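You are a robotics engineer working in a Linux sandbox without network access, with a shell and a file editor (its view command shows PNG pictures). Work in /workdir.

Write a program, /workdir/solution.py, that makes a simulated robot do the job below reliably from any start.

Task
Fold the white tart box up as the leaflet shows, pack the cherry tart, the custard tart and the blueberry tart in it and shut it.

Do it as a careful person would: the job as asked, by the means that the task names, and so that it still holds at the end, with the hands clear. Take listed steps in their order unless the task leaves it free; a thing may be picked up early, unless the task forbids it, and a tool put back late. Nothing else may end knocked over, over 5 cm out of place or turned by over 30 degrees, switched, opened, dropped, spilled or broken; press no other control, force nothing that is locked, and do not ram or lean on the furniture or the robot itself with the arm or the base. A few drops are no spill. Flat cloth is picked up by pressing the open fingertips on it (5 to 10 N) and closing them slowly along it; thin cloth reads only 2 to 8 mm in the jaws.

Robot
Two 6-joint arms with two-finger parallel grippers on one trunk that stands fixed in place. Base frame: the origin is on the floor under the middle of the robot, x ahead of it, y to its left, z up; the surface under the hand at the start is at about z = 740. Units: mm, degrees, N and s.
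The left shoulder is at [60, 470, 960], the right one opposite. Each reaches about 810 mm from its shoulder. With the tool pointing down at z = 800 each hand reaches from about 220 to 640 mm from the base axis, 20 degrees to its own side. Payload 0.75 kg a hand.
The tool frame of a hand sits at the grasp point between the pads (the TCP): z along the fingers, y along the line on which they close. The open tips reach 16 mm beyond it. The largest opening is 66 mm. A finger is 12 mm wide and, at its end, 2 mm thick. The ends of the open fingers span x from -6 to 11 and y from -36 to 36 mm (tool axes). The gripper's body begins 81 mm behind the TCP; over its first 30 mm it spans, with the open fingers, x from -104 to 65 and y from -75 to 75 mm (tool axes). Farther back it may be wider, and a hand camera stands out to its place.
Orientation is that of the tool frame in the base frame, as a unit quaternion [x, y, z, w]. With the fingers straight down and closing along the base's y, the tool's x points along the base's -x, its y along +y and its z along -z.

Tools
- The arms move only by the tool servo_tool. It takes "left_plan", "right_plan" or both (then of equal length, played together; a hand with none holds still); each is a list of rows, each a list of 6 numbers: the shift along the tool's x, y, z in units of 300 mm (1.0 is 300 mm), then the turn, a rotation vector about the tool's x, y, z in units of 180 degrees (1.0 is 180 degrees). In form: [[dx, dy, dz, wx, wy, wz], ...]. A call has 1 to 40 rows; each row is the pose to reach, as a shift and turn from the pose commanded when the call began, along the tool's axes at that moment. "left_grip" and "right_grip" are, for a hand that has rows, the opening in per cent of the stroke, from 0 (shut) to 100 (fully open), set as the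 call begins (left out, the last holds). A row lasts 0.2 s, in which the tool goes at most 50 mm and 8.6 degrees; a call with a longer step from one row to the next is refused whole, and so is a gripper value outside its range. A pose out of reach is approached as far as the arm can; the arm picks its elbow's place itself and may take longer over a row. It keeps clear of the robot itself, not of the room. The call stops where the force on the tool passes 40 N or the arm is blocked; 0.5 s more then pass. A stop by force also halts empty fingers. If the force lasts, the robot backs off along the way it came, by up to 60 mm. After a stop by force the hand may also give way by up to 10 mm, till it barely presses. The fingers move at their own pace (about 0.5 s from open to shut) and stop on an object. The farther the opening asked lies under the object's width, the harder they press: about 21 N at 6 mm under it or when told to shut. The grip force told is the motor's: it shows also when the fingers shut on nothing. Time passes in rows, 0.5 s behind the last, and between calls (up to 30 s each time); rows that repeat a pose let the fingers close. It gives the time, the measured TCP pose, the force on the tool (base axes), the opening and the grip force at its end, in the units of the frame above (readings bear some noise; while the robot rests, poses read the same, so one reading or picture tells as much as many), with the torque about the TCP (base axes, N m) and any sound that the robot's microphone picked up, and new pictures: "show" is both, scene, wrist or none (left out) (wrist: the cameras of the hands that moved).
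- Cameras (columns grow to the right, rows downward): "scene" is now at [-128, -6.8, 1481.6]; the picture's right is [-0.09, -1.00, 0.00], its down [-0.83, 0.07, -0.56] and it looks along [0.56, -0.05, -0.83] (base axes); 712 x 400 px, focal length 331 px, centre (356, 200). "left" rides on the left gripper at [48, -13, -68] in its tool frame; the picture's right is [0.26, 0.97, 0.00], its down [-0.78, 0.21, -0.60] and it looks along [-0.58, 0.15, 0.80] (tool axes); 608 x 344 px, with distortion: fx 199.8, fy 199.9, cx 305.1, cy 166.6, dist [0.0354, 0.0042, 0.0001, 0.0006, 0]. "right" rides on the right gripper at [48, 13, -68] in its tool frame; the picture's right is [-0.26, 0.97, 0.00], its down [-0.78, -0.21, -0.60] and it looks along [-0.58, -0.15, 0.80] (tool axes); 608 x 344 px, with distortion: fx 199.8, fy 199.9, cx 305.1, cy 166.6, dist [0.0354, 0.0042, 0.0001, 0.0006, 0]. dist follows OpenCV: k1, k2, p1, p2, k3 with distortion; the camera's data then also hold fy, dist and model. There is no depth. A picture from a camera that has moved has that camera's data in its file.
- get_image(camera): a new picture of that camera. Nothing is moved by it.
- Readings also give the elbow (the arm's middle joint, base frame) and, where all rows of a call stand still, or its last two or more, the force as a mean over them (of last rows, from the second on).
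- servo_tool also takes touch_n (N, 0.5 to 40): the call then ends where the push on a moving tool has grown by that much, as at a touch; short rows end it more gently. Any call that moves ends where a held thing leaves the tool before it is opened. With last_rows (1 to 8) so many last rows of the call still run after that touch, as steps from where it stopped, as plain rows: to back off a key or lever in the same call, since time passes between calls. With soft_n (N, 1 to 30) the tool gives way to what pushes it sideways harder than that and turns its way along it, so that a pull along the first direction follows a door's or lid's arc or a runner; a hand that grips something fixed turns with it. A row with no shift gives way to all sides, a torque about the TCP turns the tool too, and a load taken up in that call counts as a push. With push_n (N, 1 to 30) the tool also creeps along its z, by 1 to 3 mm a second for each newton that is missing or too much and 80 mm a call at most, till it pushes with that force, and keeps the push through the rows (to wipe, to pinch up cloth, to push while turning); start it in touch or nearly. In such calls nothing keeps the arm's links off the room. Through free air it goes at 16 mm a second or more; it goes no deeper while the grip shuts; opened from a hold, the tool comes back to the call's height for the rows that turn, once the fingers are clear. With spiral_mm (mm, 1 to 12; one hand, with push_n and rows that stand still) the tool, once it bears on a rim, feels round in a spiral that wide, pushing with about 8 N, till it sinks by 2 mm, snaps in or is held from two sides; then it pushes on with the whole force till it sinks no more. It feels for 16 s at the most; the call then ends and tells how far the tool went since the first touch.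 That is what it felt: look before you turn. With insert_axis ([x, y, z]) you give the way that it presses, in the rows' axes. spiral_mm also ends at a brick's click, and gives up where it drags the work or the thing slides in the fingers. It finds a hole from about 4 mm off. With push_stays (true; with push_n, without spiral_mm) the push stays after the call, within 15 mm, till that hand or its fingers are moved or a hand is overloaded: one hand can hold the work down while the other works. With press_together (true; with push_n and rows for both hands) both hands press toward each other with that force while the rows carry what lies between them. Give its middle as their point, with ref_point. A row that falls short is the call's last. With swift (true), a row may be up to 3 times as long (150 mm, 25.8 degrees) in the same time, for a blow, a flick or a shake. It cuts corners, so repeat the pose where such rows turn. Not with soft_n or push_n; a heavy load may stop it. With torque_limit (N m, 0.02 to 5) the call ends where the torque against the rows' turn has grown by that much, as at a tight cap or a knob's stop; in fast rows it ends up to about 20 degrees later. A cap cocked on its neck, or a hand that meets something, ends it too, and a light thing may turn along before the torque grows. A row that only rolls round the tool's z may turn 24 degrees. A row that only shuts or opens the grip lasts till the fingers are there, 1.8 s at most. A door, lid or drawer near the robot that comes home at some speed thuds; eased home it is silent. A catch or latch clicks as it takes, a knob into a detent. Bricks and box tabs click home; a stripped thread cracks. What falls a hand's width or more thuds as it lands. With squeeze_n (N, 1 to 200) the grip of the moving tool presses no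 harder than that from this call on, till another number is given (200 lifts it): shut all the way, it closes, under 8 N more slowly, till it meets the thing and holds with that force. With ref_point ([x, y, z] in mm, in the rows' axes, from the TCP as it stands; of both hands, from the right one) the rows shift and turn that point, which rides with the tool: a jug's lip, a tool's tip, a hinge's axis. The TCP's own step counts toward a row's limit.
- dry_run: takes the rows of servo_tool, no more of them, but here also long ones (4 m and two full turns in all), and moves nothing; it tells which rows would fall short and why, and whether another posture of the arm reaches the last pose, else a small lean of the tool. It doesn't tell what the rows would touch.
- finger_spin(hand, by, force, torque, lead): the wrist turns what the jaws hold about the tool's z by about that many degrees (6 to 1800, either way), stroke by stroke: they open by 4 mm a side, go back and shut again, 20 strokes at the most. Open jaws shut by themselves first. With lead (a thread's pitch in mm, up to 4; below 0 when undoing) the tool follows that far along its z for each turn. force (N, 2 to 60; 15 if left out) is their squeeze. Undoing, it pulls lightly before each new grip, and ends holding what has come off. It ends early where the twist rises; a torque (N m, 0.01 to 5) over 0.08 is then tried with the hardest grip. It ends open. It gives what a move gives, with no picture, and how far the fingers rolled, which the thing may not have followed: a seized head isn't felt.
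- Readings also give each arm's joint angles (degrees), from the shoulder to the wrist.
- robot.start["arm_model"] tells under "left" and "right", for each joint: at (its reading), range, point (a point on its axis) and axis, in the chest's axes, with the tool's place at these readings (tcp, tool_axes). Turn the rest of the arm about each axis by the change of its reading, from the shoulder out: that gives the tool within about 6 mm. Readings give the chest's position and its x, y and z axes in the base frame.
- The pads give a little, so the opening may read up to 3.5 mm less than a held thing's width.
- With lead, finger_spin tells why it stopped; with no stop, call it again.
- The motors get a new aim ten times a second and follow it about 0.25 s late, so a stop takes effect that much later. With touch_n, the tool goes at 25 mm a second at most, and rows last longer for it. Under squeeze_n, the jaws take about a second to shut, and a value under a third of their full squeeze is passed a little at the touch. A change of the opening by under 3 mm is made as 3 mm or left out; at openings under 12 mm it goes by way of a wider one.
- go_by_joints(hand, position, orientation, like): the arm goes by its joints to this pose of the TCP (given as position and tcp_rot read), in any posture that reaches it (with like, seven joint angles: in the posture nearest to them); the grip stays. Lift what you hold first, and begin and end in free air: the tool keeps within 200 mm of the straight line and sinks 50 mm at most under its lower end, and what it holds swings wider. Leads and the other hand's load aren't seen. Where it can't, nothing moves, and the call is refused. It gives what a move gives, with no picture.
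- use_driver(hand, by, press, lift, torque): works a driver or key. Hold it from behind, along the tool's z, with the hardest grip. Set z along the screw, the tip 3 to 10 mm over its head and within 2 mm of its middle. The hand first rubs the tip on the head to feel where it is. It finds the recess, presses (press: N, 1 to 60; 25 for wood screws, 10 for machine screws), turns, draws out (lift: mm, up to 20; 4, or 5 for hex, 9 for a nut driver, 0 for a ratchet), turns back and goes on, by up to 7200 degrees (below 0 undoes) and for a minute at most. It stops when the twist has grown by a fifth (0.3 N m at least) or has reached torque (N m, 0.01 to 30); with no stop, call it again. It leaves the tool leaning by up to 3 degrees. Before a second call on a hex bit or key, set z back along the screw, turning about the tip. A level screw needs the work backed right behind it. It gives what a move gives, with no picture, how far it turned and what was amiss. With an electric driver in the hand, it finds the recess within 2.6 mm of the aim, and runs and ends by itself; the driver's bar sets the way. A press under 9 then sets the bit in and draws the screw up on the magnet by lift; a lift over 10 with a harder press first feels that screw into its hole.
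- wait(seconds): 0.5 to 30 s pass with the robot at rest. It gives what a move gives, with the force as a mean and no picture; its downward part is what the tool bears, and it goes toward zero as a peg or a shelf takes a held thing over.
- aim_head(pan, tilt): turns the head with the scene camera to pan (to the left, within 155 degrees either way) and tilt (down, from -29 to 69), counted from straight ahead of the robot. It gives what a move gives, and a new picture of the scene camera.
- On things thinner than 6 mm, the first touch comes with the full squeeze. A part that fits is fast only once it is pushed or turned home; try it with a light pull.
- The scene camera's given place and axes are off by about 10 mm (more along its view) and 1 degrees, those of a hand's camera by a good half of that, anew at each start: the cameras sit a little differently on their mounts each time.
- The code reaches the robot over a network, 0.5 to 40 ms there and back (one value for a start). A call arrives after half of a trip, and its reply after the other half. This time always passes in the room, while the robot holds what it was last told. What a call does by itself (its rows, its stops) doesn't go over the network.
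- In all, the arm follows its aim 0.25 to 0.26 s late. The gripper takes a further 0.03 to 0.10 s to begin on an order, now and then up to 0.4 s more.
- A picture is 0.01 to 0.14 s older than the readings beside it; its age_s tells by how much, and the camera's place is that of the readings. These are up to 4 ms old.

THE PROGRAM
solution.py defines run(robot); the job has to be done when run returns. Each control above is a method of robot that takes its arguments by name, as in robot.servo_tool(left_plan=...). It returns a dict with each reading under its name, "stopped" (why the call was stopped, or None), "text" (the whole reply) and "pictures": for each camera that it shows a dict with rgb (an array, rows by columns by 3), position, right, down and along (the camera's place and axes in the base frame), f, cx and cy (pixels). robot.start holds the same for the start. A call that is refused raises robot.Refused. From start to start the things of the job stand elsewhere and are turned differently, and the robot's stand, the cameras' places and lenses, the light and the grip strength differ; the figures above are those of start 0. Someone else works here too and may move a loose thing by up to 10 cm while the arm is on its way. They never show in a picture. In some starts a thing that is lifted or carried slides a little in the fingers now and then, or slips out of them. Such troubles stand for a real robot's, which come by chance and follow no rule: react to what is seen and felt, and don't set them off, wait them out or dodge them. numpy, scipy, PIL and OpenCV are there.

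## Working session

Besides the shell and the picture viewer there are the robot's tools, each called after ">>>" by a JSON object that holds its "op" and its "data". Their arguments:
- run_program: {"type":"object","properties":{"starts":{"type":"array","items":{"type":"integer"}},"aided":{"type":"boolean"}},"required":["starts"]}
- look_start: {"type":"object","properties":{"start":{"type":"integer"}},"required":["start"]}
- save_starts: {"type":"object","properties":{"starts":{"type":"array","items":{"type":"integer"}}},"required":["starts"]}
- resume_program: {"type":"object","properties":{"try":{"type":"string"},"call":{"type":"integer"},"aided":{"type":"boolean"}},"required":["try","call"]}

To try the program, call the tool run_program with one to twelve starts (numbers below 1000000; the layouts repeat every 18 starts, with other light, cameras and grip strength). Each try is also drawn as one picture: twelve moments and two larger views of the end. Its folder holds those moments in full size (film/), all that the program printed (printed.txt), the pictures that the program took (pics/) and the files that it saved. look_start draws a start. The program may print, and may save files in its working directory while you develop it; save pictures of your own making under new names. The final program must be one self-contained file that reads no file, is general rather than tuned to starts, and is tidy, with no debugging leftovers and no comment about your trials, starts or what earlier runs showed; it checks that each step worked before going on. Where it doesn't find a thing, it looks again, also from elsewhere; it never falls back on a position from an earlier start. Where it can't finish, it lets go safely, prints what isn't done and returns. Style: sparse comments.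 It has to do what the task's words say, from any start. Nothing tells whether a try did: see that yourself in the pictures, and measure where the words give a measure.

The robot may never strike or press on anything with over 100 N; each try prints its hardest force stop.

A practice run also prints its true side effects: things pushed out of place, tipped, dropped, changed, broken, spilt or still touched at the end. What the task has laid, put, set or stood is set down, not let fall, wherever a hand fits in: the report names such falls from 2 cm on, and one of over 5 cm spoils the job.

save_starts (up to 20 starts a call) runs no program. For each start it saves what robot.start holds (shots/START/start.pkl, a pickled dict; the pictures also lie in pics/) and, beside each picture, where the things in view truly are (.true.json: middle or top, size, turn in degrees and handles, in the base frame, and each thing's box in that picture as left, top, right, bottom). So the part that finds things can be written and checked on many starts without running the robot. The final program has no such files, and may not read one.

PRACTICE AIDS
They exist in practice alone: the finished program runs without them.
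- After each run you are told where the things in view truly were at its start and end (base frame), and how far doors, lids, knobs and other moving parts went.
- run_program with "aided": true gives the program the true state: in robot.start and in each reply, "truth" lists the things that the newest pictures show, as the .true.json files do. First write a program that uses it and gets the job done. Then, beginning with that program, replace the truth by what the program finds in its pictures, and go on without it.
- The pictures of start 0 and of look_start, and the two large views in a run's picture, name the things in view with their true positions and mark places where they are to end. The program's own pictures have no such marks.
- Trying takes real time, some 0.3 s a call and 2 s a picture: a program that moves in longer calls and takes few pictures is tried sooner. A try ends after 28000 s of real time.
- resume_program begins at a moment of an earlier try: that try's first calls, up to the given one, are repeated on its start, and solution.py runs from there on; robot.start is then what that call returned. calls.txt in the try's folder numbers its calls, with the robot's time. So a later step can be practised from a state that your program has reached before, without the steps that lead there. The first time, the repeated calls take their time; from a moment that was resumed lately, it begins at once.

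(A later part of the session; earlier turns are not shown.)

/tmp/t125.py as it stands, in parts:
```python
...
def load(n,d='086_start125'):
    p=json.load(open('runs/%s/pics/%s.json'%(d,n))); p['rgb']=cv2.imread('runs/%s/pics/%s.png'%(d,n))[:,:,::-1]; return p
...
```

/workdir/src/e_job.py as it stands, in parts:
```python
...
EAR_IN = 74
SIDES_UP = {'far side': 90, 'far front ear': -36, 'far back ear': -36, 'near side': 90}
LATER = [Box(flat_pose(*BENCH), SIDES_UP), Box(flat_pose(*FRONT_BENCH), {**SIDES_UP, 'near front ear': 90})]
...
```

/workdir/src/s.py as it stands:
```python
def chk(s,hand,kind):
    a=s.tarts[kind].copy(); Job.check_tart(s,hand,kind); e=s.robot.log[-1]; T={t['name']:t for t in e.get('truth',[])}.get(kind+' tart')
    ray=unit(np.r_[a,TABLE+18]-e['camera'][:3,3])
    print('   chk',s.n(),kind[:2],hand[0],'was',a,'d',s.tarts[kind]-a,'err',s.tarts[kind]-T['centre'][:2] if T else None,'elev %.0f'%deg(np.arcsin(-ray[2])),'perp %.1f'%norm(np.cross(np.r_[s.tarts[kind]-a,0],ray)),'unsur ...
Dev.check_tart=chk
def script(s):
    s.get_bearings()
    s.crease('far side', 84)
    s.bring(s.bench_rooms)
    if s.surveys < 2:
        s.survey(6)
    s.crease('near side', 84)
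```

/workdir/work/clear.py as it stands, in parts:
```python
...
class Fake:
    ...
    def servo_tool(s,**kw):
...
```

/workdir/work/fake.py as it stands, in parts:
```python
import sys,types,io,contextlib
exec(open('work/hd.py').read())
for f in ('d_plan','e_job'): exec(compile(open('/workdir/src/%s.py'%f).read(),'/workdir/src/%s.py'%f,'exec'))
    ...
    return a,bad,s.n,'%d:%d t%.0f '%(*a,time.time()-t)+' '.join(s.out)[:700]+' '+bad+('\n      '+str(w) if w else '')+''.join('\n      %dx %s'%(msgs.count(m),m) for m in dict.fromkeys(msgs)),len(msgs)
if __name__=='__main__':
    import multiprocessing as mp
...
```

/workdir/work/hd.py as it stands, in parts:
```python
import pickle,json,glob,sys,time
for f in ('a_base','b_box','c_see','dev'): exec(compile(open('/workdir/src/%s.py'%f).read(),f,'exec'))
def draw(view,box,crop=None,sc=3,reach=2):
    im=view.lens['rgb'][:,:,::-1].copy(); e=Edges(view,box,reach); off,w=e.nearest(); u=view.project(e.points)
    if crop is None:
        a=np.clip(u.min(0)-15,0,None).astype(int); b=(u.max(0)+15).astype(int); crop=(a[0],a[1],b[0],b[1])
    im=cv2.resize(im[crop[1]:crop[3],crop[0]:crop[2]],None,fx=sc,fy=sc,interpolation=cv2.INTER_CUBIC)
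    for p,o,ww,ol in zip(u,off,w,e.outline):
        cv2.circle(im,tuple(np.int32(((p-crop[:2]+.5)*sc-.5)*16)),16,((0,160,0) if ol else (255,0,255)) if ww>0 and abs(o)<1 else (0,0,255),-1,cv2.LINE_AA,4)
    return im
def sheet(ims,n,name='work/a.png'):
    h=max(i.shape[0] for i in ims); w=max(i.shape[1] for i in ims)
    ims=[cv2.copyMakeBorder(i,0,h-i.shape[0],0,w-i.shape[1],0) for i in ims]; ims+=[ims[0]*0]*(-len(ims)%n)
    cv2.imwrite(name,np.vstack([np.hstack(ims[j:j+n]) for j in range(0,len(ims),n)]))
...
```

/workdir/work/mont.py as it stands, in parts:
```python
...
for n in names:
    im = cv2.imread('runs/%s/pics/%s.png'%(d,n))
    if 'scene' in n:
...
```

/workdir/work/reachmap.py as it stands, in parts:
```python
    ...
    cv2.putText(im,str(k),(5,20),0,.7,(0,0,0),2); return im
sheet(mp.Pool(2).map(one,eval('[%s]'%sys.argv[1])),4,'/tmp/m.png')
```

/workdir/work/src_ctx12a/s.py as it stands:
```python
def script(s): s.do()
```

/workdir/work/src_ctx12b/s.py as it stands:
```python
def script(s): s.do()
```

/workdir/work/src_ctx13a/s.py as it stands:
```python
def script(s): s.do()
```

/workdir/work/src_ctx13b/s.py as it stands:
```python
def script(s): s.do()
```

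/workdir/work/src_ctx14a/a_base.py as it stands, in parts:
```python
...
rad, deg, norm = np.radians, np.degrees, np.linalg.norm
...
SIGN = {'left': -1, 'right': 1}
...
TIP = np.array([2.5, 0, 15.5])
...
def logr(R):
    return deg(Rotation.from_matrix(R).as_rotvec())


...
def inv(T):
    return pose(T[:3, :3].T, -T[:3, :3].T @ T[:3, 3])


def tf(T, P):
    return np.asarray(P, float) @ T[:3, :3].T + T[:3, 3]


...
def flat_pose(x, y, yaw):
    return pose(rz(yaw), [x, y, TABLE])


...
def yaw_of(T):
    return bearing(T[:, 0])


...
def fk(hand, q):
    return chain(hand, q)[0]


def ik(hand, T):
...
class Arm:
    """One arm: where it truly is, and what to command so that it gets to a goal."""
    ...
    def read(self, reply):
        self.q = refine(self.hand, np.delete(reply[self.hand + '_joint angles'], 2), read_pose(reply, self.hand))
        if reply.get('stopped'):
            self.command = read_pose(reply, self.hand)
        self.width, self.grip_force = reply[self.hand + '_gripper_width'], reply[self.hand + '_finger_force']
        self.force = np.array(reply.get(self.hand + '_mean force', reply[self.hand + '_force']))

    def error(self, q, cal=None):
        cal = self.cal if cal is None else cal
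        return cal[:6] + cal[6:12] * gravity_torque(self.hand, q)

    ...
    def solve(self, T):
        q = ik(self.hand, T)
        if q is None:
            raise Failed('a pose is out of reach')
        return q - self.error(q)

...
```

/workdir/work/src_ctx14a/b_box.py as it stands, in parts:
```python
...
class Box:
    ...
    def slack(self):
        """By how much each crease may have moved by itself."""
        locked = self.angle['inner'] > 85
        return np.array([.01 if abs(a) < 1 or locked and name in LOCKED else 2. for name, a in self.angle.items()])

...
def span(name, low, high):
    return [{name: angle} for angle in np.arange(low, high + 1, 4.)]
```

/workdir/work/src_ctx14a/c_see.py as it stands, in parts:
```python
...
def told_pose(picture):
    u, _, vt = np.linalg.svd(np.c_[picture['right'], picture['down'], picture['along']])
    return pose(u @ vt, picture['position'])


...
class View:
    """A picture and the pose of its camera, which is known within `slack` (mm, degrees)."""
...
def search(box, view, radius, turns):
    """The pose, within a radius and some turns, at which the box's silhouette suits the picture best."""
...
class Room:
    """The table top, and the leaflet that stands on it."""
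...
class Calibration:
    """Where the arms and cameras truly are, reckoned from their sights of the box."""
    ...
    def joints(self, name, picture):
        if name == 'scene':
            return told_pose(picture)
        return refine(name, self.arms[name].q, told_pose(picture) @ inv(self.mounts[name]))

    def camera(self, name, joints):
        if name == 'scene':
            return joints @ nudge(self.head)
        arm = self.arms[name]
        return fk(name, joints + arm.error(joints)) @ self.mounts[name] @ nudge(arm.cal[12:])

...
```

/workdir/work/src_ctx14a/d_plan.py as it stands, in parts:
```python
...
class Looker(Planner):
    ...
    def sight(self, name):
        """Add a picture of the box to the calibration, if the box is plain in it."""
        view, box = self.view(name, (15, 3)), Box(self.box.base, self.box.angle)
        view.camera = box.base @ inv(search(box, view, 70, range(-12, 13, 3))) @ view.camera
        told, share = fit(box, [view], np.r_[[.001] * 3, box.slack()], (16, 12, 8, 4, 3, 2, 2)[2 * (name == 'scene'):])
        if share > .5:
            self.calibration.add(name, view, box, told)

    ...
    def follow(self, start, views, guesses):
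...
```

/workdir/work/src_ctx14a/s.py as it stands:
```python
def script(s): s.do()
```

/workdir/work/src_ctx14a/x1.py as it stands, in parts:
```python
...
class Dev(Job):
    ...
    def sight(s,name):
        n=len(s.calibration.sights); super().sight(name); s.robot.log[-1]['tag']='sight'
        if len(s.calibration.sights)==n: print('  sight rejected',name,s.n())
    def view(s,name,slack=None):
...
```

```bash
cd /workdir && cat > work/recal.py <<'E'
"""recal.py RUN_startK : replay the surveys of a try from its saved pictures"""
import os,re
exec(open('work/hd.py').read())
for f in ('d_plan',): exec(compile(open('/workdir/src/%s.py'%f).read(),f,'exec'))
def pic(d,n):
    p=json.load(open('runs/%s/pics/%s.json'%(d,n))); p['rgb']=cv2.imread('runs/%s/pics/%s.png'%(d,n))[:,:,::-1].copy(); return p
def names(d): return [os.path.basename(f)[:-4] for f in sorted(glob.glob('runs/%s/pics/*.png'%d),key=lambda f:(int(os.path.basename(f).split('_')[0]),f))]
MOUNT={}
for h,s in (('left',1),('right',-1)):
    MOUNT[h]=None
class Replay(Looker):
    def __init__(s,d,start):
        s.d=d; s.arm={h:Arm(h) for h in SIGN}; s.box=None; s.room=Room(); s.tarts={}; s.unsure=set(); s.axes={}
        s.calibration=Calibration(s.arm,start); s.seen=[]
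    def view(s,name,slack=None):
        p=pic(s.d,s.next); assert name in s.next,(name,s.next)
        if name!='scene': s.arm[name].q=ik(name,told_pose(p)@inv(s.calibration.mounts[name]))
        c=s.calibration; v=View(p,c.camera(name,c.joints(name,p)),slack or ((.5,.04) if name=='scene' else (.5,.15))); s.last=v; return v
    def do_sight(s,n):
        s.next=n; k=len(s.calibration.sights); s.sight(n.split('_')[1])
        ok=len(s.calibration.sights)>k; s.seen+= [(n,s.last,Box(s.box.base,s.box.angle),ok)]
        return ok
    def do_look(s,n,*g):
        s.next=n; v=s.view('scene'); f=[s.follow(s.box.base,[v],g)]
        if f[0][0]<.55: f.append(s.follow(search(s.box,v,150,range(-40,41,4)),[v],g))
        sh,s.box=max(f,key=lambda x:x[0]); return sh
    def misses(s):
        c=s.calibration; ns=[x[0] for x in s.seen if x[3]]
        for n,(name,j,k,seen,w) in zip(ns,c.sights):
            D=seen@inv(flat_pose(*c.places[k]))@c.camera(name,j); m=np.r_[D[:3,3],logr(D[:3,:3])]
            print('   ',n,m,'chi %.1f'%norm(w@m))
    def one(s,scene,hands,look):
        c=s.calibration; c.places.append([*s.box.base[:2,3],yaw_of(s.box.base)]); s.do_sight(scene); c.solve(); s.box.base=flat_pose(*c.places[-1])
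        for n in hands:
            if not s.do_sight(n): print('rejected',n)
        s.do_look(look); c.solve(); s.box.base=flat_pose(*c.places[-1])
if __name__=='__main__':
    d='089_start138'; L=pickle.load(open('runs/090_start138/log.pkl','rb')); r=Replay(d,L[0]); N=names(d)
    rng=lambda a,b,h:[n for n in N if a<=int(n.split('_')[0])<=b and h in n]
    r.next='007_scene'; v=r.view('scene',(10,1)); b=Box(flat_pose(420,80,0)); b.base=search(b,v,400,range(0,360,5)); fit(b,[v],np.r_[30,30,10,b.slack()],(8,6,4,3,2,2)); r.box=b
    r.one('010_scene',rng(11,35,'left'),'037_scene'); r.one('038_scene',rng(39,61,'right'),'063_scene')
    print('first',say(r.box)); print(r.arm['left'].cal); print('dev  ',L[53]['cal']['left']); r.misses()
    r.box=Box(flat_pose(392,30,-93),{'far side':93,'far front ear':-38,'far back ear':-38}); print(r.do_look('200_scene'),say(r.box))
    r.one('200_scene',rng(201,216,'left'),'218_scene'); r.one('219_scene',rng(220,235,'right'),'237_scene')
    print('second',say(r.box)); print(r.arm['left'].cal); print('dev  ',L[210]['cal']['left']); r.misses()
    q=np.array([50.8,29.4,111.8,7.2,33.6,135.4]); a=r.arm['left']
    for cal in (a.cal,L[210]['cal']['left'],L[53]['cal']['left']):
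        print(tf(fk('left',q+a.error(q,cal)),[TIP+[0,33,0],TIP-[0,33,0]]).ravel())
    print(r.do_look('240_scene'),say(r.box))
    print(r.do_look('370_scene',span('near side',0,108)),say(r.box))
    sheet([cv2.resize(draw(v,b,(0,0,608,344),1),(500,283)) for n,v,b,ok in r.seen if 'left' in n],3,'/tmp/m.png')
E
OMP_NUM_THREADS=1 python work/recal.py
```

```text
rejected 014_left
rejected 033_left
rejected 054_right
first (420.3 -2.2 -92.3) 
[ 0.1  0.1 -0.  -2.2  0.2 -5.1  0.  -0.   0.   0.   0.   0.  -5.2  1.9  6.6  0.1 -0.8 -0.1]
dev   [ 0.   0.  -0.1 -2.2  0.2 -5.2 -0.  -0.   0.1 -0.   0.   0.  -5.3  1.8  6.5  0.  -0.8 -0.1]
    010_scene [ 0.6 -0.3 -0.1 -0.  -0.  -0. ] chi 0.4
    017_left [ 0.2 -0.4 -0.3 -0.1 -0.1 -0. ] chi 1.1
    019_left [-0.4 -0.9 -0.7 -0.1  0.   0.1] chi 1.2
    022_left [ 0.5  0.2 -0.2 -0.1 -0.1 -0. ] chi 1.0
    025_left [ 1.3  1.7  0.6  0.4 -0.2  0. ] chi 1.4
    027_left [0.3 1.3 0.3 0.2 0.  0.1] chi 1.1
    030_left [-0.1  0.2  0.4  0.2 -0.1  0. ] chi 1.5
    038_scene [-0.1  0.3  0.1  0.  -0.   0. ] chi 0.4
    041_right [ 1.3  1.9  0.8  0.3 -0.1  0.1] chi 1.0
    044_right [ 0.3  0.5 -1.5 -0.   0.   0.1] chi 1.9
    046_right [ 1.3 -1.5 -0.2 -0.1 -0.2 -0.2] chi 1.2
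    049_right [-0.1 -1.   0.3 -0.2 -0.  -0.2] chi 2.0
    051_right [ 0.3 -0.5 -0.7 -0.2  0.  -0.1] chi 1.0
    056_right [-1.4 -0.1  0.1  0.   0.1  0.1] chi 0.8
    059_right [ 1.5  0.7  0.9  0.2 -0.2 -0. ] chi 1.4
0.9422081141258923 (390.3 31.5 -93.2) fs=94 ffe=-39 fbe=-39
second (389.9 31.3 -93.2) fs=94 ffe=-40 fbe=-40
[ 0.1  0.1 -0.2 -2.2  0.2 -5.1 -0.  -0.   0.1  0.   0.1  0.  -5.4  1.7  6.6  0.1 -0.8 -0.1]
dev   [ 0.1  0.1 -0.2 -2.2  0.2 -5.1 -0.   0.   0.1 -0.   0.1  0.  -5.4  1.8  6.4  0.1 -0.8 -0.1]
    010_scene [ 0.7 -0.2 -0.2 -0.  -0.  -0. ] chi 0.5
    017_left [-0.  -0.6 -0.3 -0.1 -0.1 -0. ] chi 1.0
    019_left [-0.6 -1.4 -0.5 -0.1  0.   0. ] chi 1.5
    022_left [ 0.3  0.1 -0.1 -0.1 -0.1 -0. ] chi 1.0
    025_left [ 1.2  1.5  0.9  0.4 -0.1 -0. ] chi 1.5
    027_left [0.2 1.1 0.5 0.2 0.  0.1] chi 0.8
    030_left [-0.3 -0.1  0.5  0.2 -0.1  0. ] chi 1.7
    038_scene [ 0.3  0.2  0.2  0.  -0.   0. ] chi 0.4
    041_right [ 1.6  1.9  1.1  0.4 -0.2  0. ] chi 1.0
    044_right [ 0.1  1.5 -1.2  0.   0.   0.1] chi 2.3
    046_right [ 0.9 -1.6 -0.7 -0.2 -0.2 -0.1] chi 1.5
    049_right [-0.5 -1.1  0.5 -0.2  0.  -0.2] chi 2.2
    051_right [ 0.3 -0.8 -0.7 -0.2  0.  -0.1] chi 1.1
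    056_right [-1.6  0.8 -0.2  0.1  0.2  0.1] chi 1.5
    059_right [ 0.5  0.5  0.4  0.2 -0.1  0. ] chi 1.2
    200_scene [ 0.3  0.6  0.2  0.1 -0.  -0. ] chi 0.6
    203_left [ 0.2 -1.5 -1.2 -0.3  0.   0.1] chi 1.4
    205_left [ 1.4  0.5 -1.1 -0.1 -0.2 -0.2] chi 1.5
    208_left [ 1.1  0.7 -0.6 -0.1 -0.  -0.1] chi 1.4
    210_left [0.1 2.9 1.1 0.6 0.  0. ] chi 1.5
    212_left [ 1.7  2.5 -0.1  0.4 -0.4  0. ] chi 2.6
    215_left [-0.4 -0.1  0.2 -0.   0.1  0. ] chi 0.7
    219_scene [-0.5  0.2 -0.   0.   0.   0. ] chi 0.5
    222_right [-0.4  0.8  0.1  0.3  0.1 -0.1] chi 1.6
    224_right [-1.5  0.4  1.7 -0.   0.3 -0.1] chi 3.3
    227_right [ 1.2  0.3 -0.8 -0.1 -0.1 -0.1] chi 1.2
    229_right [ 1.8  0.2 -0.4  0.1 -0.2 -0.2] chi 1.8
    231_right [-2.5 -2.9 -1.  -0.5  0.2  0.1] chi 1.8
    233_right [-2.2 -1.9 -0.5 -0.3  0.4  0. ] chi 1.2
[274.8 149.9 742.9 340.3 142.5 744.7]
[274.9 150.1 742.7 340.5 142.6 744.5]
[275.  150.4 743.1 340.6 142.9 745. ]
0.9450527307957967 (389.9 31.6 -93.2) fs=94 ffe=-40 fbe=-40
0.6286633342063941 (416.0 59.1 -97.6) ns=18 fs=94 ffe=-40 fbe=-39
```

```bash
cd /workdir && cat > work/j1.py <<'E'
__name__='x'
exec(open('work/recal.py').read())
d='089_start138'; L=pickle.load(open('runs/090_start138/log.pkl','rb')); r=Replay(d,L[0]); N=names(d)
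a=r.arm['left']; a.cal=L[210]['cal']['left']
for n in N:
    if 'left' in n and int(n.split('_')[0])>240:
        p=pic(d,n); q=ik('left',told_pose(p)@inv(r.calibration.mounts['left'])); T=fk('left',q+a.error(q))
        print(n,tf(T,TIP),'inner',tf(T,TIP-[0,33,0]),'q',q)
E
OMP_NUM_THREADS=1 python work/j1.py
```

```text
244_left [290.3  95.4 847.1] inner [323.   93.1 851.2] q [ 56.8  15.8 110.4   6.6  38.1 144.2]
269_left [295.   97.5 844. ] inner [327.9  95.3 845.7] q [ 54.4  17.6 108.   11.7  41.8 139.1]
273_left [292.9 104.3 844.8] inner [325.5 101.4 848.6] q [ 55.7  15.7 111.    7.2  38.9 141.6]
298_left [287.8  99.2 839.6] inner [320.7  96.2 840.9] q [ 54.7  17.7 108.8  12.7  41.8 137.2]
302_left [298.7 109.2 836.1] inner [331.4 106.3 839.2] q [ 58.3  21.8 101.6  -3.1  52.8 151.5]
328_left [301.3  97.  837.6] inner [334.1  93.8 838.6] q [ 57.   24.2  97.1   1.7  56.  146.9]
332_left [305.3 109.2 839.7] inner [338.1 106.4 842.5] q [ 55.1  19.3 105.3   3.3  46.4 144.6]
363_left [318.6 142.  805.8] inner [351.4 138.3 804.3] q [ 46.5  22.5 108.3  15.8  44.8 126.3]
374_left [313.6 145.6 807.1] inner [346.3 141.4 807.7] q [ 50.4  21.9 108.3   5.6  45.8 136. ]
385_left [312.4 148.3 809.8] inner [345.2 144.5 810.7] q [ 50.4  20.8 109.5   5.3  45.  136.8]
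396_left [313.2 147.3 815. ] inner [345.9 143.7 816.3] q [ 50.5  19.9 109.8   5.2  44.7 137.3]
407_left [312.7 148.7 816.9] inner [345.5 145.2 818.2] q [ 50.5  19.5 110.    5.   45.  137.5]
419_left [316.  144.7 817.9] inner [348.8 141.1 819.4] q [ 50.6  20.  109.    4.7  45.3 137.7]
```

```bash
cd /workdir && sed -i 's/>240:/>60:/' work/j1.py && OMP_NUM_THREADS=1 python work/j1.py | head -18; sed -n 50,215p runs/089_start138/calls.txt | awk '{printf "%s %s %s| ", $1,$2,substr($4,1,5); if (NR%8==0) print ""}'; cat > work/j2.py <<'E'
exec(open('work/hd.py').read())
L=pickle.load(open('runs/090_start138/log.pkl','rb'))
for i,e in enumerate(L):
    if e.get('call')=='get_image' and 'left' in e['pictures'] and i>50:
        p=L[[k for k in range(i) if 'left_position' in L[k]][-1]]; a=Arm('left'); a.cal=e['cal']['left']; a.read(p)
        print(i,tf(a.pose,TIP),tf(a.pose,TIP)-tf(e['goal']['left'],TIP))
E
OMP_NUM_THREADS=1 python work/j2.py
```

```text
073_left [422.4  59.1 838. ] inner [389.5  60.6 838.1] q [ 48.7  46.2  57.2   2.3  76.1 -38.7]
089_left [401.7  96.9 827.1] inner [368.8  98.3 826.8] q [ 47.5  37.2  76.3   2.6  65.1 -39.9]
093_left [513.1  91.3 833.4] inner [480.2  92.9 835.6] q [ 35.6  55.   42.2  14.6  79.1 -53.6]
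115_left [511.6  92.6 823.1] inner [478.6  94.1 823.1] q [ 36.4  51.2  51.5  12.8  70.3 -54. ]
119_left [511.3  93.4 832.6] inner [478.4  94.8 834.8] q [ 35.6  54.   44.2  14.6  78.  -53.4]
141_left [513.7  94.  815.6] inner [480.7  95.3 815.7] q [ 36.1  52.2  51.   12.9  70.1 -54. ]
145_left [497.1  92.3 829.6] inner [464.2  93.7 830.1] q [ 40.7  56.4  39.4   2.8  84.3 -46.6]
170_left [492.4  98.6 819.5] inner [459.4  99.9 819.5] q [ 40.9  53.6  46.6   2.   79.4 -46.2]
174_left [481.9  75.2 828.9] inner [449.   76.7 829.5] q [ 42.9  56.8  38.6   3.   84.9 -44.6]
197_left [494.9  63.5 865.3] inner [462.1  65.1 862.9] q [ 43.3  53.4  38.4   2.   82.2 -44.5]
203_left [436.8  -8.7 894.9] inner [436.8  21.8 882.4] q [  44.5   49.3   43.7   24.    77.  -134.9]
205_left [333.3 342.4 911. ] inner [303.1 338.3 898.5] q [  -1.5  -16.3  149.    69.5   43.1 -137.5]
208_left [265.9 211.9 935.9] inner [250.1 234.6 917.9] q [ 78.5  -8.5 135.4 -55.4  54.9 -15.3]
210_left [467.4 312.9 948.8] inner [491.2 291.7 957.1] q [ 2.8 26.7 81.8 41.1 90.6 44.5]
212_left [317.9  51.8 921.4] inner [342.3  29.8 918.6] q [ 71.8  47.4  49.  -32.2 106.9 119.7]
215_left [352.  328.9 928.7] inner [356.9 354.4 908.3] q [  2.  -15.5 144.1  66.   42.5 140.1]
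244_left [290.3  95.4 847.1] inner [323.   93.1 851.2] q [ 56.8  15.8 110.4   6.6  38.1 144.2]
269_left [295.   97.5 844. ] inner [327.9  95.3 845.7] q [ 54.4  17.6 108.   11.7  41.8 139.1]
50 111.2 servo| 51 112.4 servo| 52 112.4 get_i| 53 112.7 get_i| 54 115.2 get_i| 55 116.6 servo| 56 122.0 servo| 57 122.1 get_i| 
58 122.1 get_i| 59 124.0 servo| 60 125.2 servo| 61 126.3 servo| 62 127.4 servo| 63 128.6 servo| 64 130.1 servo| 65 131.1 servo| 
66 132.0 servo| 67 132.9 servo| 68 133.9 servo| 69 135.0 servo| 70 136.8 servo| 71 136.8 get_i| 72 136.8 get_i| 73 138.4 servo| 
74 140.3 servo| 75 140.4 get_i| 76 140.4 get_i| 77 143.5 servo| 78 144.6 servo| 79 146.0 servo| 80 146.9 servo| 81 147.8 servo| 
82 149.2 servo| 83 150.1 servo| 84 151.9 servo| 85 154.6 servo| 86 158.2 wait| 87 159.1 servo| 88 160.0 servo| 89 161.0 servo| 
90 161.9 servo| 91 165.2 servo| 92 166.5 servo| 93 168.1 servo| 94 168.1 get_i| 95 168.2 get_i| 96 170.4 servo| 97 171.5 servo| 
98 171.6 get_i| 99 171.6 get_i| 100 174.7 servo| 101 175.9 servo| 102 177.2 servo| 103 178.2 servo| 104 179.1 servo| 105 180.5 servo| 
106 181.4 servo| 107 183.2 servo| 108 186.5 servo| 109 189.3 servo| 110 192.8 wait| 111 193.7 servo| 112 194.7 servo| 113 195.6 servo| 
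114 201.0 servo| 115 202.3 servo| 116 203.9 servo| 117 203.9 get_i| 118 204.0 get_i| 119 206.2 servo| 120 207.5 servo| 121 207.6 get_i| 
122 207.6 get_i| 123 210.7 servo| 124 211.8 servo| 125 212.9 servo| 126 214.1 servo| 127 215.4 servo| 128 216.4 servo| 129 217.3 servo| 
130 218.2 servo| 131 219.2 servo| 132 220.1 servo| 133 221.1 servo| 134 224.8 servo| 135 225.8 servo| 136 227.3 servo| 137 232.8 wait| 
138 233.9 servo| 139 234.8 servo| 140 237.6 servo| 141 239.3 servo| 142 240.7 servo| 143 242.4 servo| 144 242.4 get_i| 145 242.5 get_i| 
146 244.7 servo| 147 246.1 servo| 148 246.1 get_i| 149 246.2 get_i| 150 249.4 servo| 151 250.6 servo| 152 251.7 servo| 153 252.8 servo| 
154 254.2 servo| 155 255.2 servo| 156 256.7 servo| 157 257.6 servo| 158 258.5 servo| 159 262.1 servo| 160 263.0 servo| 161 264.6 servo| 
162 270.6 wait| 163 271.6 servo| 164 272.6 servo| 165 275.1 servo| 166 276.9 servo| 167 278.2 servo| 168 279.9 servo| 169 280.0 get_i| 
170 280.0 get_i| 171 282.1 servo| 172 285.7 servo| 173 285.7 get_i| 174 295.0 servo| 175 296.3 servo| 176 296.3 get_i| 177 300.4 servo| 
178 300.4 get_i| 179 305.0 servo| 180 305.0 get_i| 181 312.0 servo| 182 312.0 get_i| 183 317.5 servo| 184 317.5 get_i| 185 324.2 servo| 
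186 324.3 get_i| 187 325.5 servo| 188 334.1 servo| 189 334.2 get_i| 190 335.2 get_i| 191 345.0 servo| 192 346.3 servo| 193 346.4 get_i| 
194 349.9 servo| 195 349.9 get_i| 196 356.7 servo| 197 356.7 get_i| 198 363.0 servo| 199 363.1 get_i| 200 370.2 servo| 201 370.3 get_i| 
202 375.4 servo| 203 375.4 get_i| 204 376.7 servo| 205 381.5 servo| 206 381.5 get_i| 207 384.2 servo| 208 385.4 servo| 209 385.4 get_i| 
210 387.0 servo| 211 391.7 servo| 212 391.8 get_i| 213 391.8 get_i| 214 394.9 servo| 215 396.0 servo| 58 [424.5  57.1 839.8] [ 1.8 -1.3 -0.2]
71 [398.8  95.7 826.8] [-2.1 -0.9 -3.2]
75 [514.1  91.2 832.4] [2.  1.1 2.4]
95 [514.7  92.1 825.6] [0.7 1.6 4.1]
99 [511.2  89.  832.3] [ 0.5 -0.8  2.3]
118 [509.6  91.5 815.6] [-0.2  1.4 -6.9]
122 [501.4  90.7 832.7] [ 1.9 -1.4  2.7]
144 [494.6  94.4 817.5] [ 1.4  0.7 -2.8]
148 [487.   73.  829.6] [ 0.3 -0.5 -0.4]
168 [485.4  75.8 823.4] [-0.3  1.8  2.1]
173 [331.5 352.9 893.4] [ 2.4 -0.1 -0.4]
175 [452.2  37.4 948.9] [-0.2  0.1  5. ]
177 [263.4 220.8 915.8] [ 0.2  0.1 -1.7]
179 [462.5 324.8 921. ] [-1.1  1.  -0.4]
181 [311.2  63.  890.3] [-2.2 -0.6 -2. ]
183 [347.4 338.1 913.7] [-0.2  0.7 -0.7]
210 [286.8 109.  827.8] [-0.8  3.2 -2.2]
236 [289.3 112.  822.3] [1.3 0.2 0.8]
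240 [290.8 108.5 830.1] [-0.9  0.   0.1]
264 [291.  106.6 824.2] [0.6 0.2 2.3]
268 [306.1 106.8 828.8] [ 0.1 -0.6 -1.2]
287 [307.4 107.  820.3] [-1.5 -0.9 -0.9]
291 [307.6  87.2 830.3] [-2.  -0.3  0.3]
311 [309.8  87.3 820.8] [-0.4  0.5 -0.3]
```

```bash
cd /workdir && cat src/a_base.py > solution.py && cat >> solution.py <<'E'

np.set_printoptions(precision=1, suppress=True, linewidth=200)
def run(robot):
    s=robot.start
    print('stopped:',s.get('stopped'),list(s))
    print('\n'.join(l for l in s['text'].split('\n') if not l.startswith(('right','chest','head'))))
    r=robot.servo_tool(left_plan=[[0]*6]*3)
    print(r['left_position'],r['left_force'],r['stopped'])
E
```

```text
(no output)
```

>>> {"op": "resume_program", "data": {"try": "089_start138", "call": 162}}

```text
start 138: the program ran to its end; ended at 272 s after 1 calls; force stops 0; side effects: tart box is still touched; tart box right side is still touched; picture: runs/092_start138/film.png
truly, at the start (base frame, mm): white tart box middle [417.0, -8.0, 741.0], turned -3.0 degrees; cherry tart middle [585.0, -252.0, 751.0], turned 57.0 degrees; white tart box inside top [417.0, -6.0, 743.0], turned -3.0 degrees; custard tart middle [325.0, -323.0, 751.0], turned -54.0 degrees; blueberry tart middle [498.0, -298.0, 751.0], turned -8.0 degrees; white tart box left side middle [307.0, -2.0, 741.0], turned to -0.0 degrees (shut 90.0, open 0.0); white tart box left front ear middle [301.0, -117.0, 741.0], turned to -0.0 degrees (shut 90.0, open 0.0); white tart box left back ear middle [313.0, 113.0, 741.0], turned to 0.0 degrees (shut 90.0, open 0.0); white tart box front wall middle [412.0, -123.0, 741.0], turned to -0.0 degrees (shut 90.0, open 0.0); white tart box back wall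 middle [423.0, 108.0, 741.0], turned to -0.0 degrees (shut 90.0, open 0.0); white tart box wall top middle [410.0, -153.0, 741.0], turned to -0.0 degrees (shut 90.0, open 0.0); white tart box inner wall middle [409.0, -182.0, 741.0], turned to -0.0 degrees (shut 90.0, open 0.0); white tart box right side middle [528.0, -13.0, 741.0], turned to -0.0 degrees (shut 90.0, open 0.0); white tart box left lid wing middle [329.0, 227.0, 741.0], turned to 0.0 degrees (shut 90.0, open 0.0); white tart box right front ear middle [522.0, -128.0, 741.0], turned to -0.0 degrees (shut 90.0, open 0.0); white tart box right back ear middle [533.0, 102.0, 741.0], turned to 0.0 degrees (shut 90.0, open 0.0)
truly, at the end (base frame, mm): white tart box middle [392.0, 28.0, 746.0], turned -3.0 degrees; cherry tart middle [585.0, -252.0, 751.0], turned 57.0 degrees; white tart box inside top [392.0, 30.0, 747.0], turned -3.0 degrees; custard tart middle [325.0, -323.0, 751.0], turned -54.0 degrees; blueberry tart middle [498.0, -298.0, 751.0], turned -8.0 degrees; white tart box right side middle [451.0, 25.0, 752.0], turned to 159.3 degrees (shut 90.0, open 0.0); white tart box right back ear middle [467.0, 119.0, 778.0], turned to -73.1 degrees (shut 90.0, open 0.0); white tart box back wall middle [398.0, 144.0, 746.0], turned to 0.9 degrees (shut 90.0, open 0.0); white tart box right front ear middle [457.0, -70.0, 778.0], turned to -73.1 degrees (shut 90.0, open 0.0); white tart box left side middle [281.0, 34.0, 751.0], turned to 0.0 degrees (shut 90.0, open 0.0); white tart box front wall middle [385.0, -87.0, 746.0], turned to 0.1 degrees (shut 90.0, open 0.0); white tart box left back ear middle [288.0, 149.0, 751.0], turned to 0.0 degrees (shut 90.0, open 0.0); white tart box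 lid middle [404.0, 254.0, 748.0], turned to -0.1 degrees (shut 90.0, open 0.0); white tart box right lid wing middle [504.0, 252.0, 743.0], turned to 0.5 degrees (shut 90.0, open 0.0); white tart box wall top middle [384.0, -117.0, 746.0], turned to 0.0 degrees (shut 90.0, open 0.0); white tart box left front ear middle [275.0, -81.0, 752.0], turned to 0.0 degrees (shut 90.0, open 0.0)
truly, parts that move: white tart box left side turns from 90 (shut) to 0 (open) degrees: -0 at the start, -0 to -0 on the way, 0 at the end; white tart box left front ear turns from 90 (shut) to 0 (open) degrees: -0 at the start, -0 to -0 on the way, 0 at the end; white tart box left back ear turns from 90 (shut) to 0 (open) degrees: 0 at the start, 0 to 0 on the way, 0 at the end; white tart box front wall turns from 90 (shut) to 0 (open) degrees: -0 at the start, -0 to 0.1 on the way, 0.1 at the end; white tart box back wall turns from 90 (shut) to 0 (open) degrees: -0 at the start, -0 to 0.9 on the way, 0.9 at the end; white tart box wall top turns from 90 (shut) to 0 (open) degrees: -0 at the start, -0 to -0 on the way, 0 at the end; white tart box inner wall turns from 90 (shut) to 0 (open) degrees: -0 at the start, -0 to -0 on the way, -0 at the end; white tart box right side turns from 90 (shut) to 0 (open) degrees: -0 at the start, -0 to 159.3 on the way, 159.3 at the end
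stopped: None ['stopped', 'text', 'clock', 'left_position', 'left_tcp_rot', 'left_force', 'left_mean force', 'left_wrist_torque', 'left_gripper_width', 'left_finger_force', 'left_joint angles', 'left_elbow', 'right_position', 'right_tcp_rot', 'right_force', 'right_mean force', 'right_wrist_torque', 'right_gripper_width', 'right_finger_force', 'right_joint angles', 'right_elbow', 'chest position', 'chest axes', 'head pan, tilt', 'pictures', 'arm_model']
clock: 270.6
left_position: [442.4, 76.8, 756.8]
left_tcp_rot: [0.62, 0.675, 0.262, 0.301]
left_force: [-1.2, 1.4, 3.6]
left_mean force: [-1.73, 1.93, 4.34]
left_wrist_torque: [0.04, -0.17, 0.05]
left_gripper_width: 8.4
left_finger_force: 32.5
left_joint angles: [58.8, 47.0, 0.0, 92.4, -77.0, 39.2, 36.4]
left_elbow: [194.9, 248.0, 1121.0]
[442.5, 76.8, 756.9] [-1.6, 1.8, 2.0] None
```

```bash
cd /workdir; ls -d runs/*/log.pkl | awk -F/ '{print $2}' | cut -c1-3 | sort | uniq -c | tail -12; cat > work/j3.py <<'E'
exec(open('work/hd.py').read())
import os
fs=[f for f in sorted(glob.glob('runs/0[7-9]*/log.pkl'))][-70:]
allm=[];waits=[]
for f in fs:
    try: L=pickle.load(open(f,'rb'))
    except Exception as e: continue
    big=[]; prev=None
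    for i,e in enumerate(L):
        if e.get('call')=='wait' and prev is not None:
            fb=[norm(prev.get(h+'_mean force',prev[h+'_force'])) for h in SIGN]; fa=[norm(e[h+'_force']) for h in SIGN]; fm=[norm(e[h+'_mean force']) for h in SIGN]
            waits.append((f,i,e['clock']-prev['clock'],max(np.subtract(fb,fa)),max(np.subtract(fb,fm)),max(fb),bool(e['stopped'])))
        if 'left_position' in e: prev=e
        if e.get('call')=='get_image' and prev is not None and 'cal' in e:
            for h in SIGN:
                if h in e['pictures'] and e['goal'][h] is not None and 'cal' in prev:
                    a=Arm(h); a.cal=prev['cal'][h]; a.read(prev); m=norm(tf(a.pose,TIP)-tf(e['goal'][h],TIP))
                    allm.append((m,norm(a.force)))
                    if m>11 and norm(a.force)<10: big.append((i,h[0],round(m)))
    if big: print(f,big[:8])
allm=np.array(allm); print(len(fs),len(allm),np.percentile(allm[allm[:,1]<10,0],[50,90,99,99.9,100]),np.percentile(allm[:,1],[50,90,99]))
print(len(waits),np.percentile([w[3] for w in waits],[50,90,99]))
for w in waits:
    if w[4]>7 or w[6]: print(w[0][5:18],w[1],np.array(w[2:6]),w[6])
E
OMP_NUM_THREADS=1 timeout 570 python work/j3.py
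```

```text
      1 074
     12 075
      1 076
      1 077
      1 078
     12 079
      1 080
      1 081
      6 083
      4 084
      6 087
      3 090
runs/070_start36/log.pkl [(242, 'l', 11), (341, 'r', 13)]
runs/070_start38/log.pkl [(427, 'r', 11), (436, 'l', 17)]
runs/070_start40/log.pkl [(479, 'l', 12)]
runs/070_start43/log.pkl [(31, 'r', 12)]
runs/070_start44/log.pkl [(12, 'l', 13), (286, 'r', 12)]
runs/070_start46/log.pkl [(38, 'r', 12), (115, 'l', 13)]
runs/070_start47/log.pkl [(35, 'r', 12), (39, 'r', 14)]
runs/070_start48/log.pkl [(311, 'r', 12)]
runs/070_start50/log.pkl [(504, 'l', 11)]
runs/075_start55/log.pkl [(32, 'r', 11), (130, 'l', 52), (134, 'l', 48), (155, 'l', 48), (159, 'l', 44), (178, 'l', 50), (182, 'l', 38), (203, 'l', 43)]
runs/075_start57/log.pkl [(373, 'r', 12), (385, 'r', 11)]
runs/075_start59/log.pkl [(36, 'r', 12)]
runs/075_start61/log.pkl [(33, 'r', 14), (516, 'l', 12)]
runs/075_start65/log.pkl [(500, 'l', 11)]
runs/075_start70/log.pkl [(33, 'r', 12), (35, 'r', 13), (125, 'l', 13), (153, 'l', 14), (174, 'l', 12), (204, 'l', 16), (267, 'l', 12), (292, 'l', 11)]
runs/079_start72/log.pkl [(516, 'r', 12), (581, 'l', 12)]
runs/079_start74/log.pkl [(539, 'l', 14)]
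runs/079_start75/log.pkl [(34, 'r', 13), (344, 'l', 13)]
runs/079_start76/log.pkl [(328, 'r', 13), (338, 'l', 15), (363, 'r', 11)]
runs/079_start77/log.pkl [(33, 'r', 11)]
runs/079_start78/log.pkl [(466, 'r', 13)]
runs/079_start80/log.pkl [(93, 'l', 17), (115, 'l', 12)]
runs/079_start83/log.pkl [(34, 'r', 12), (522, 'l', 12), (534, 'l', 11), (545, 'l', 11), (860, 'l', 12)]
runs/083_start76/log.pkl [(34, 'r', 11)]
runs/083_start95/log.pkl [(32, 'r', 12), (577, 'l', 12)]
runs/084_start88/log.pkl [(31, 'r', 12), (35, 'r', 17)]
runs/084_start90/log.pkl [(31, 'r', 11)]
runs/087_start125/log.pkl [(35, 'r', 12)]
64 4661 [ 2.4  5.7 12.  43.8 51.9] [1.6 3.8 6.1]
906 [0.4 1.9 5.2]
075_start55/l 122 [ 0.8 25.9  0.2 27. ] True
075_start59/l 71 [ 3.5  9.4  9.3 25.1] False
075_start70/l 117 [ 1.2 24.4  3.2 30.2] True
079_start77/l 141 [ 1.5 24.1  0.9 27.8] True
079_start81/l 329 [ 2.  24.9  2.1 28. ] True
083_start79/l 67 [ 3.5  7.5  7.6 23.8] False
083_start82/l 121 [ 3.1 23.5  0.2 26.1] True
```

```bash
cd /workdir && cp work/final_v4.py solution.py && wc solution.py && ls work src && cat work/final.sh && diff -rq src work/src_ctx14a
```

```text
  2166  12418 101359 solution.py
src:
a_base.py
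b_box.py
c_see.py
d_plan.py
dev.py
e_job.py
f_run.py
s.py
x1.py

work:
a.png
b.png
c.png
c_see_old.py
clear.py
col.py
e1.py
ed.py
ends.py
ev.py
fake.py
fake100.txt
feas.pkl
feas.py
final.sh
final_v1.py
final_v2.py
final_v3.py
final_v4.py
fit5.pkl
fit5b.pkl
fm.py
g1.py
g2.py
g3.py
g4.py
g5.py
g6.py
g7.py
g8.py
g9.py
geo.py
h1.py
h2.py
h3.py
h4.py
h5.py
h6.py
h7.py
h8.py
h9.py
hd.py
i1.py
i2.py
i3.py
i4.py
i5.py
insides.py
j1.py
j2.py
j3.py
kin.py
lay.py
lib0.py
lib1.py
m0.png
m1.png
m2.png
map.py
mk.sh
mont.py
p1.py
p2.py
parked.pkl
parked.py
q1.py
q2.py
reachmap.py
recal.py
rect.png
s_far.py
s_normal.py
sh.sh
show.py
sides.py
src_ctx10a
src_ctx10b
src_ctx11a
src_ctx11b
src_ctx12a
src_ctx12b
src_ctx13a
src_ctx13b
src_ctx14a
src_ctx7
src_ctx8a
src_ctx9a
src_ctx9b
st.py
t1.py
t2.py
t3.py
t4.py
t5.py
t6.py
t7.py
tab.py
touch.py
tr.py
track.py
vis0.py
vis1.py
zoom.py
cd /workdir; cat src/a_base.py src/b_box.py src/c_see.py src/d_plan.py src/e_job.py src/f_run.py > solution.py; python3 -m py_compile solution.py
Files src/s.py and work/src_ctx14a/s.py differ
```

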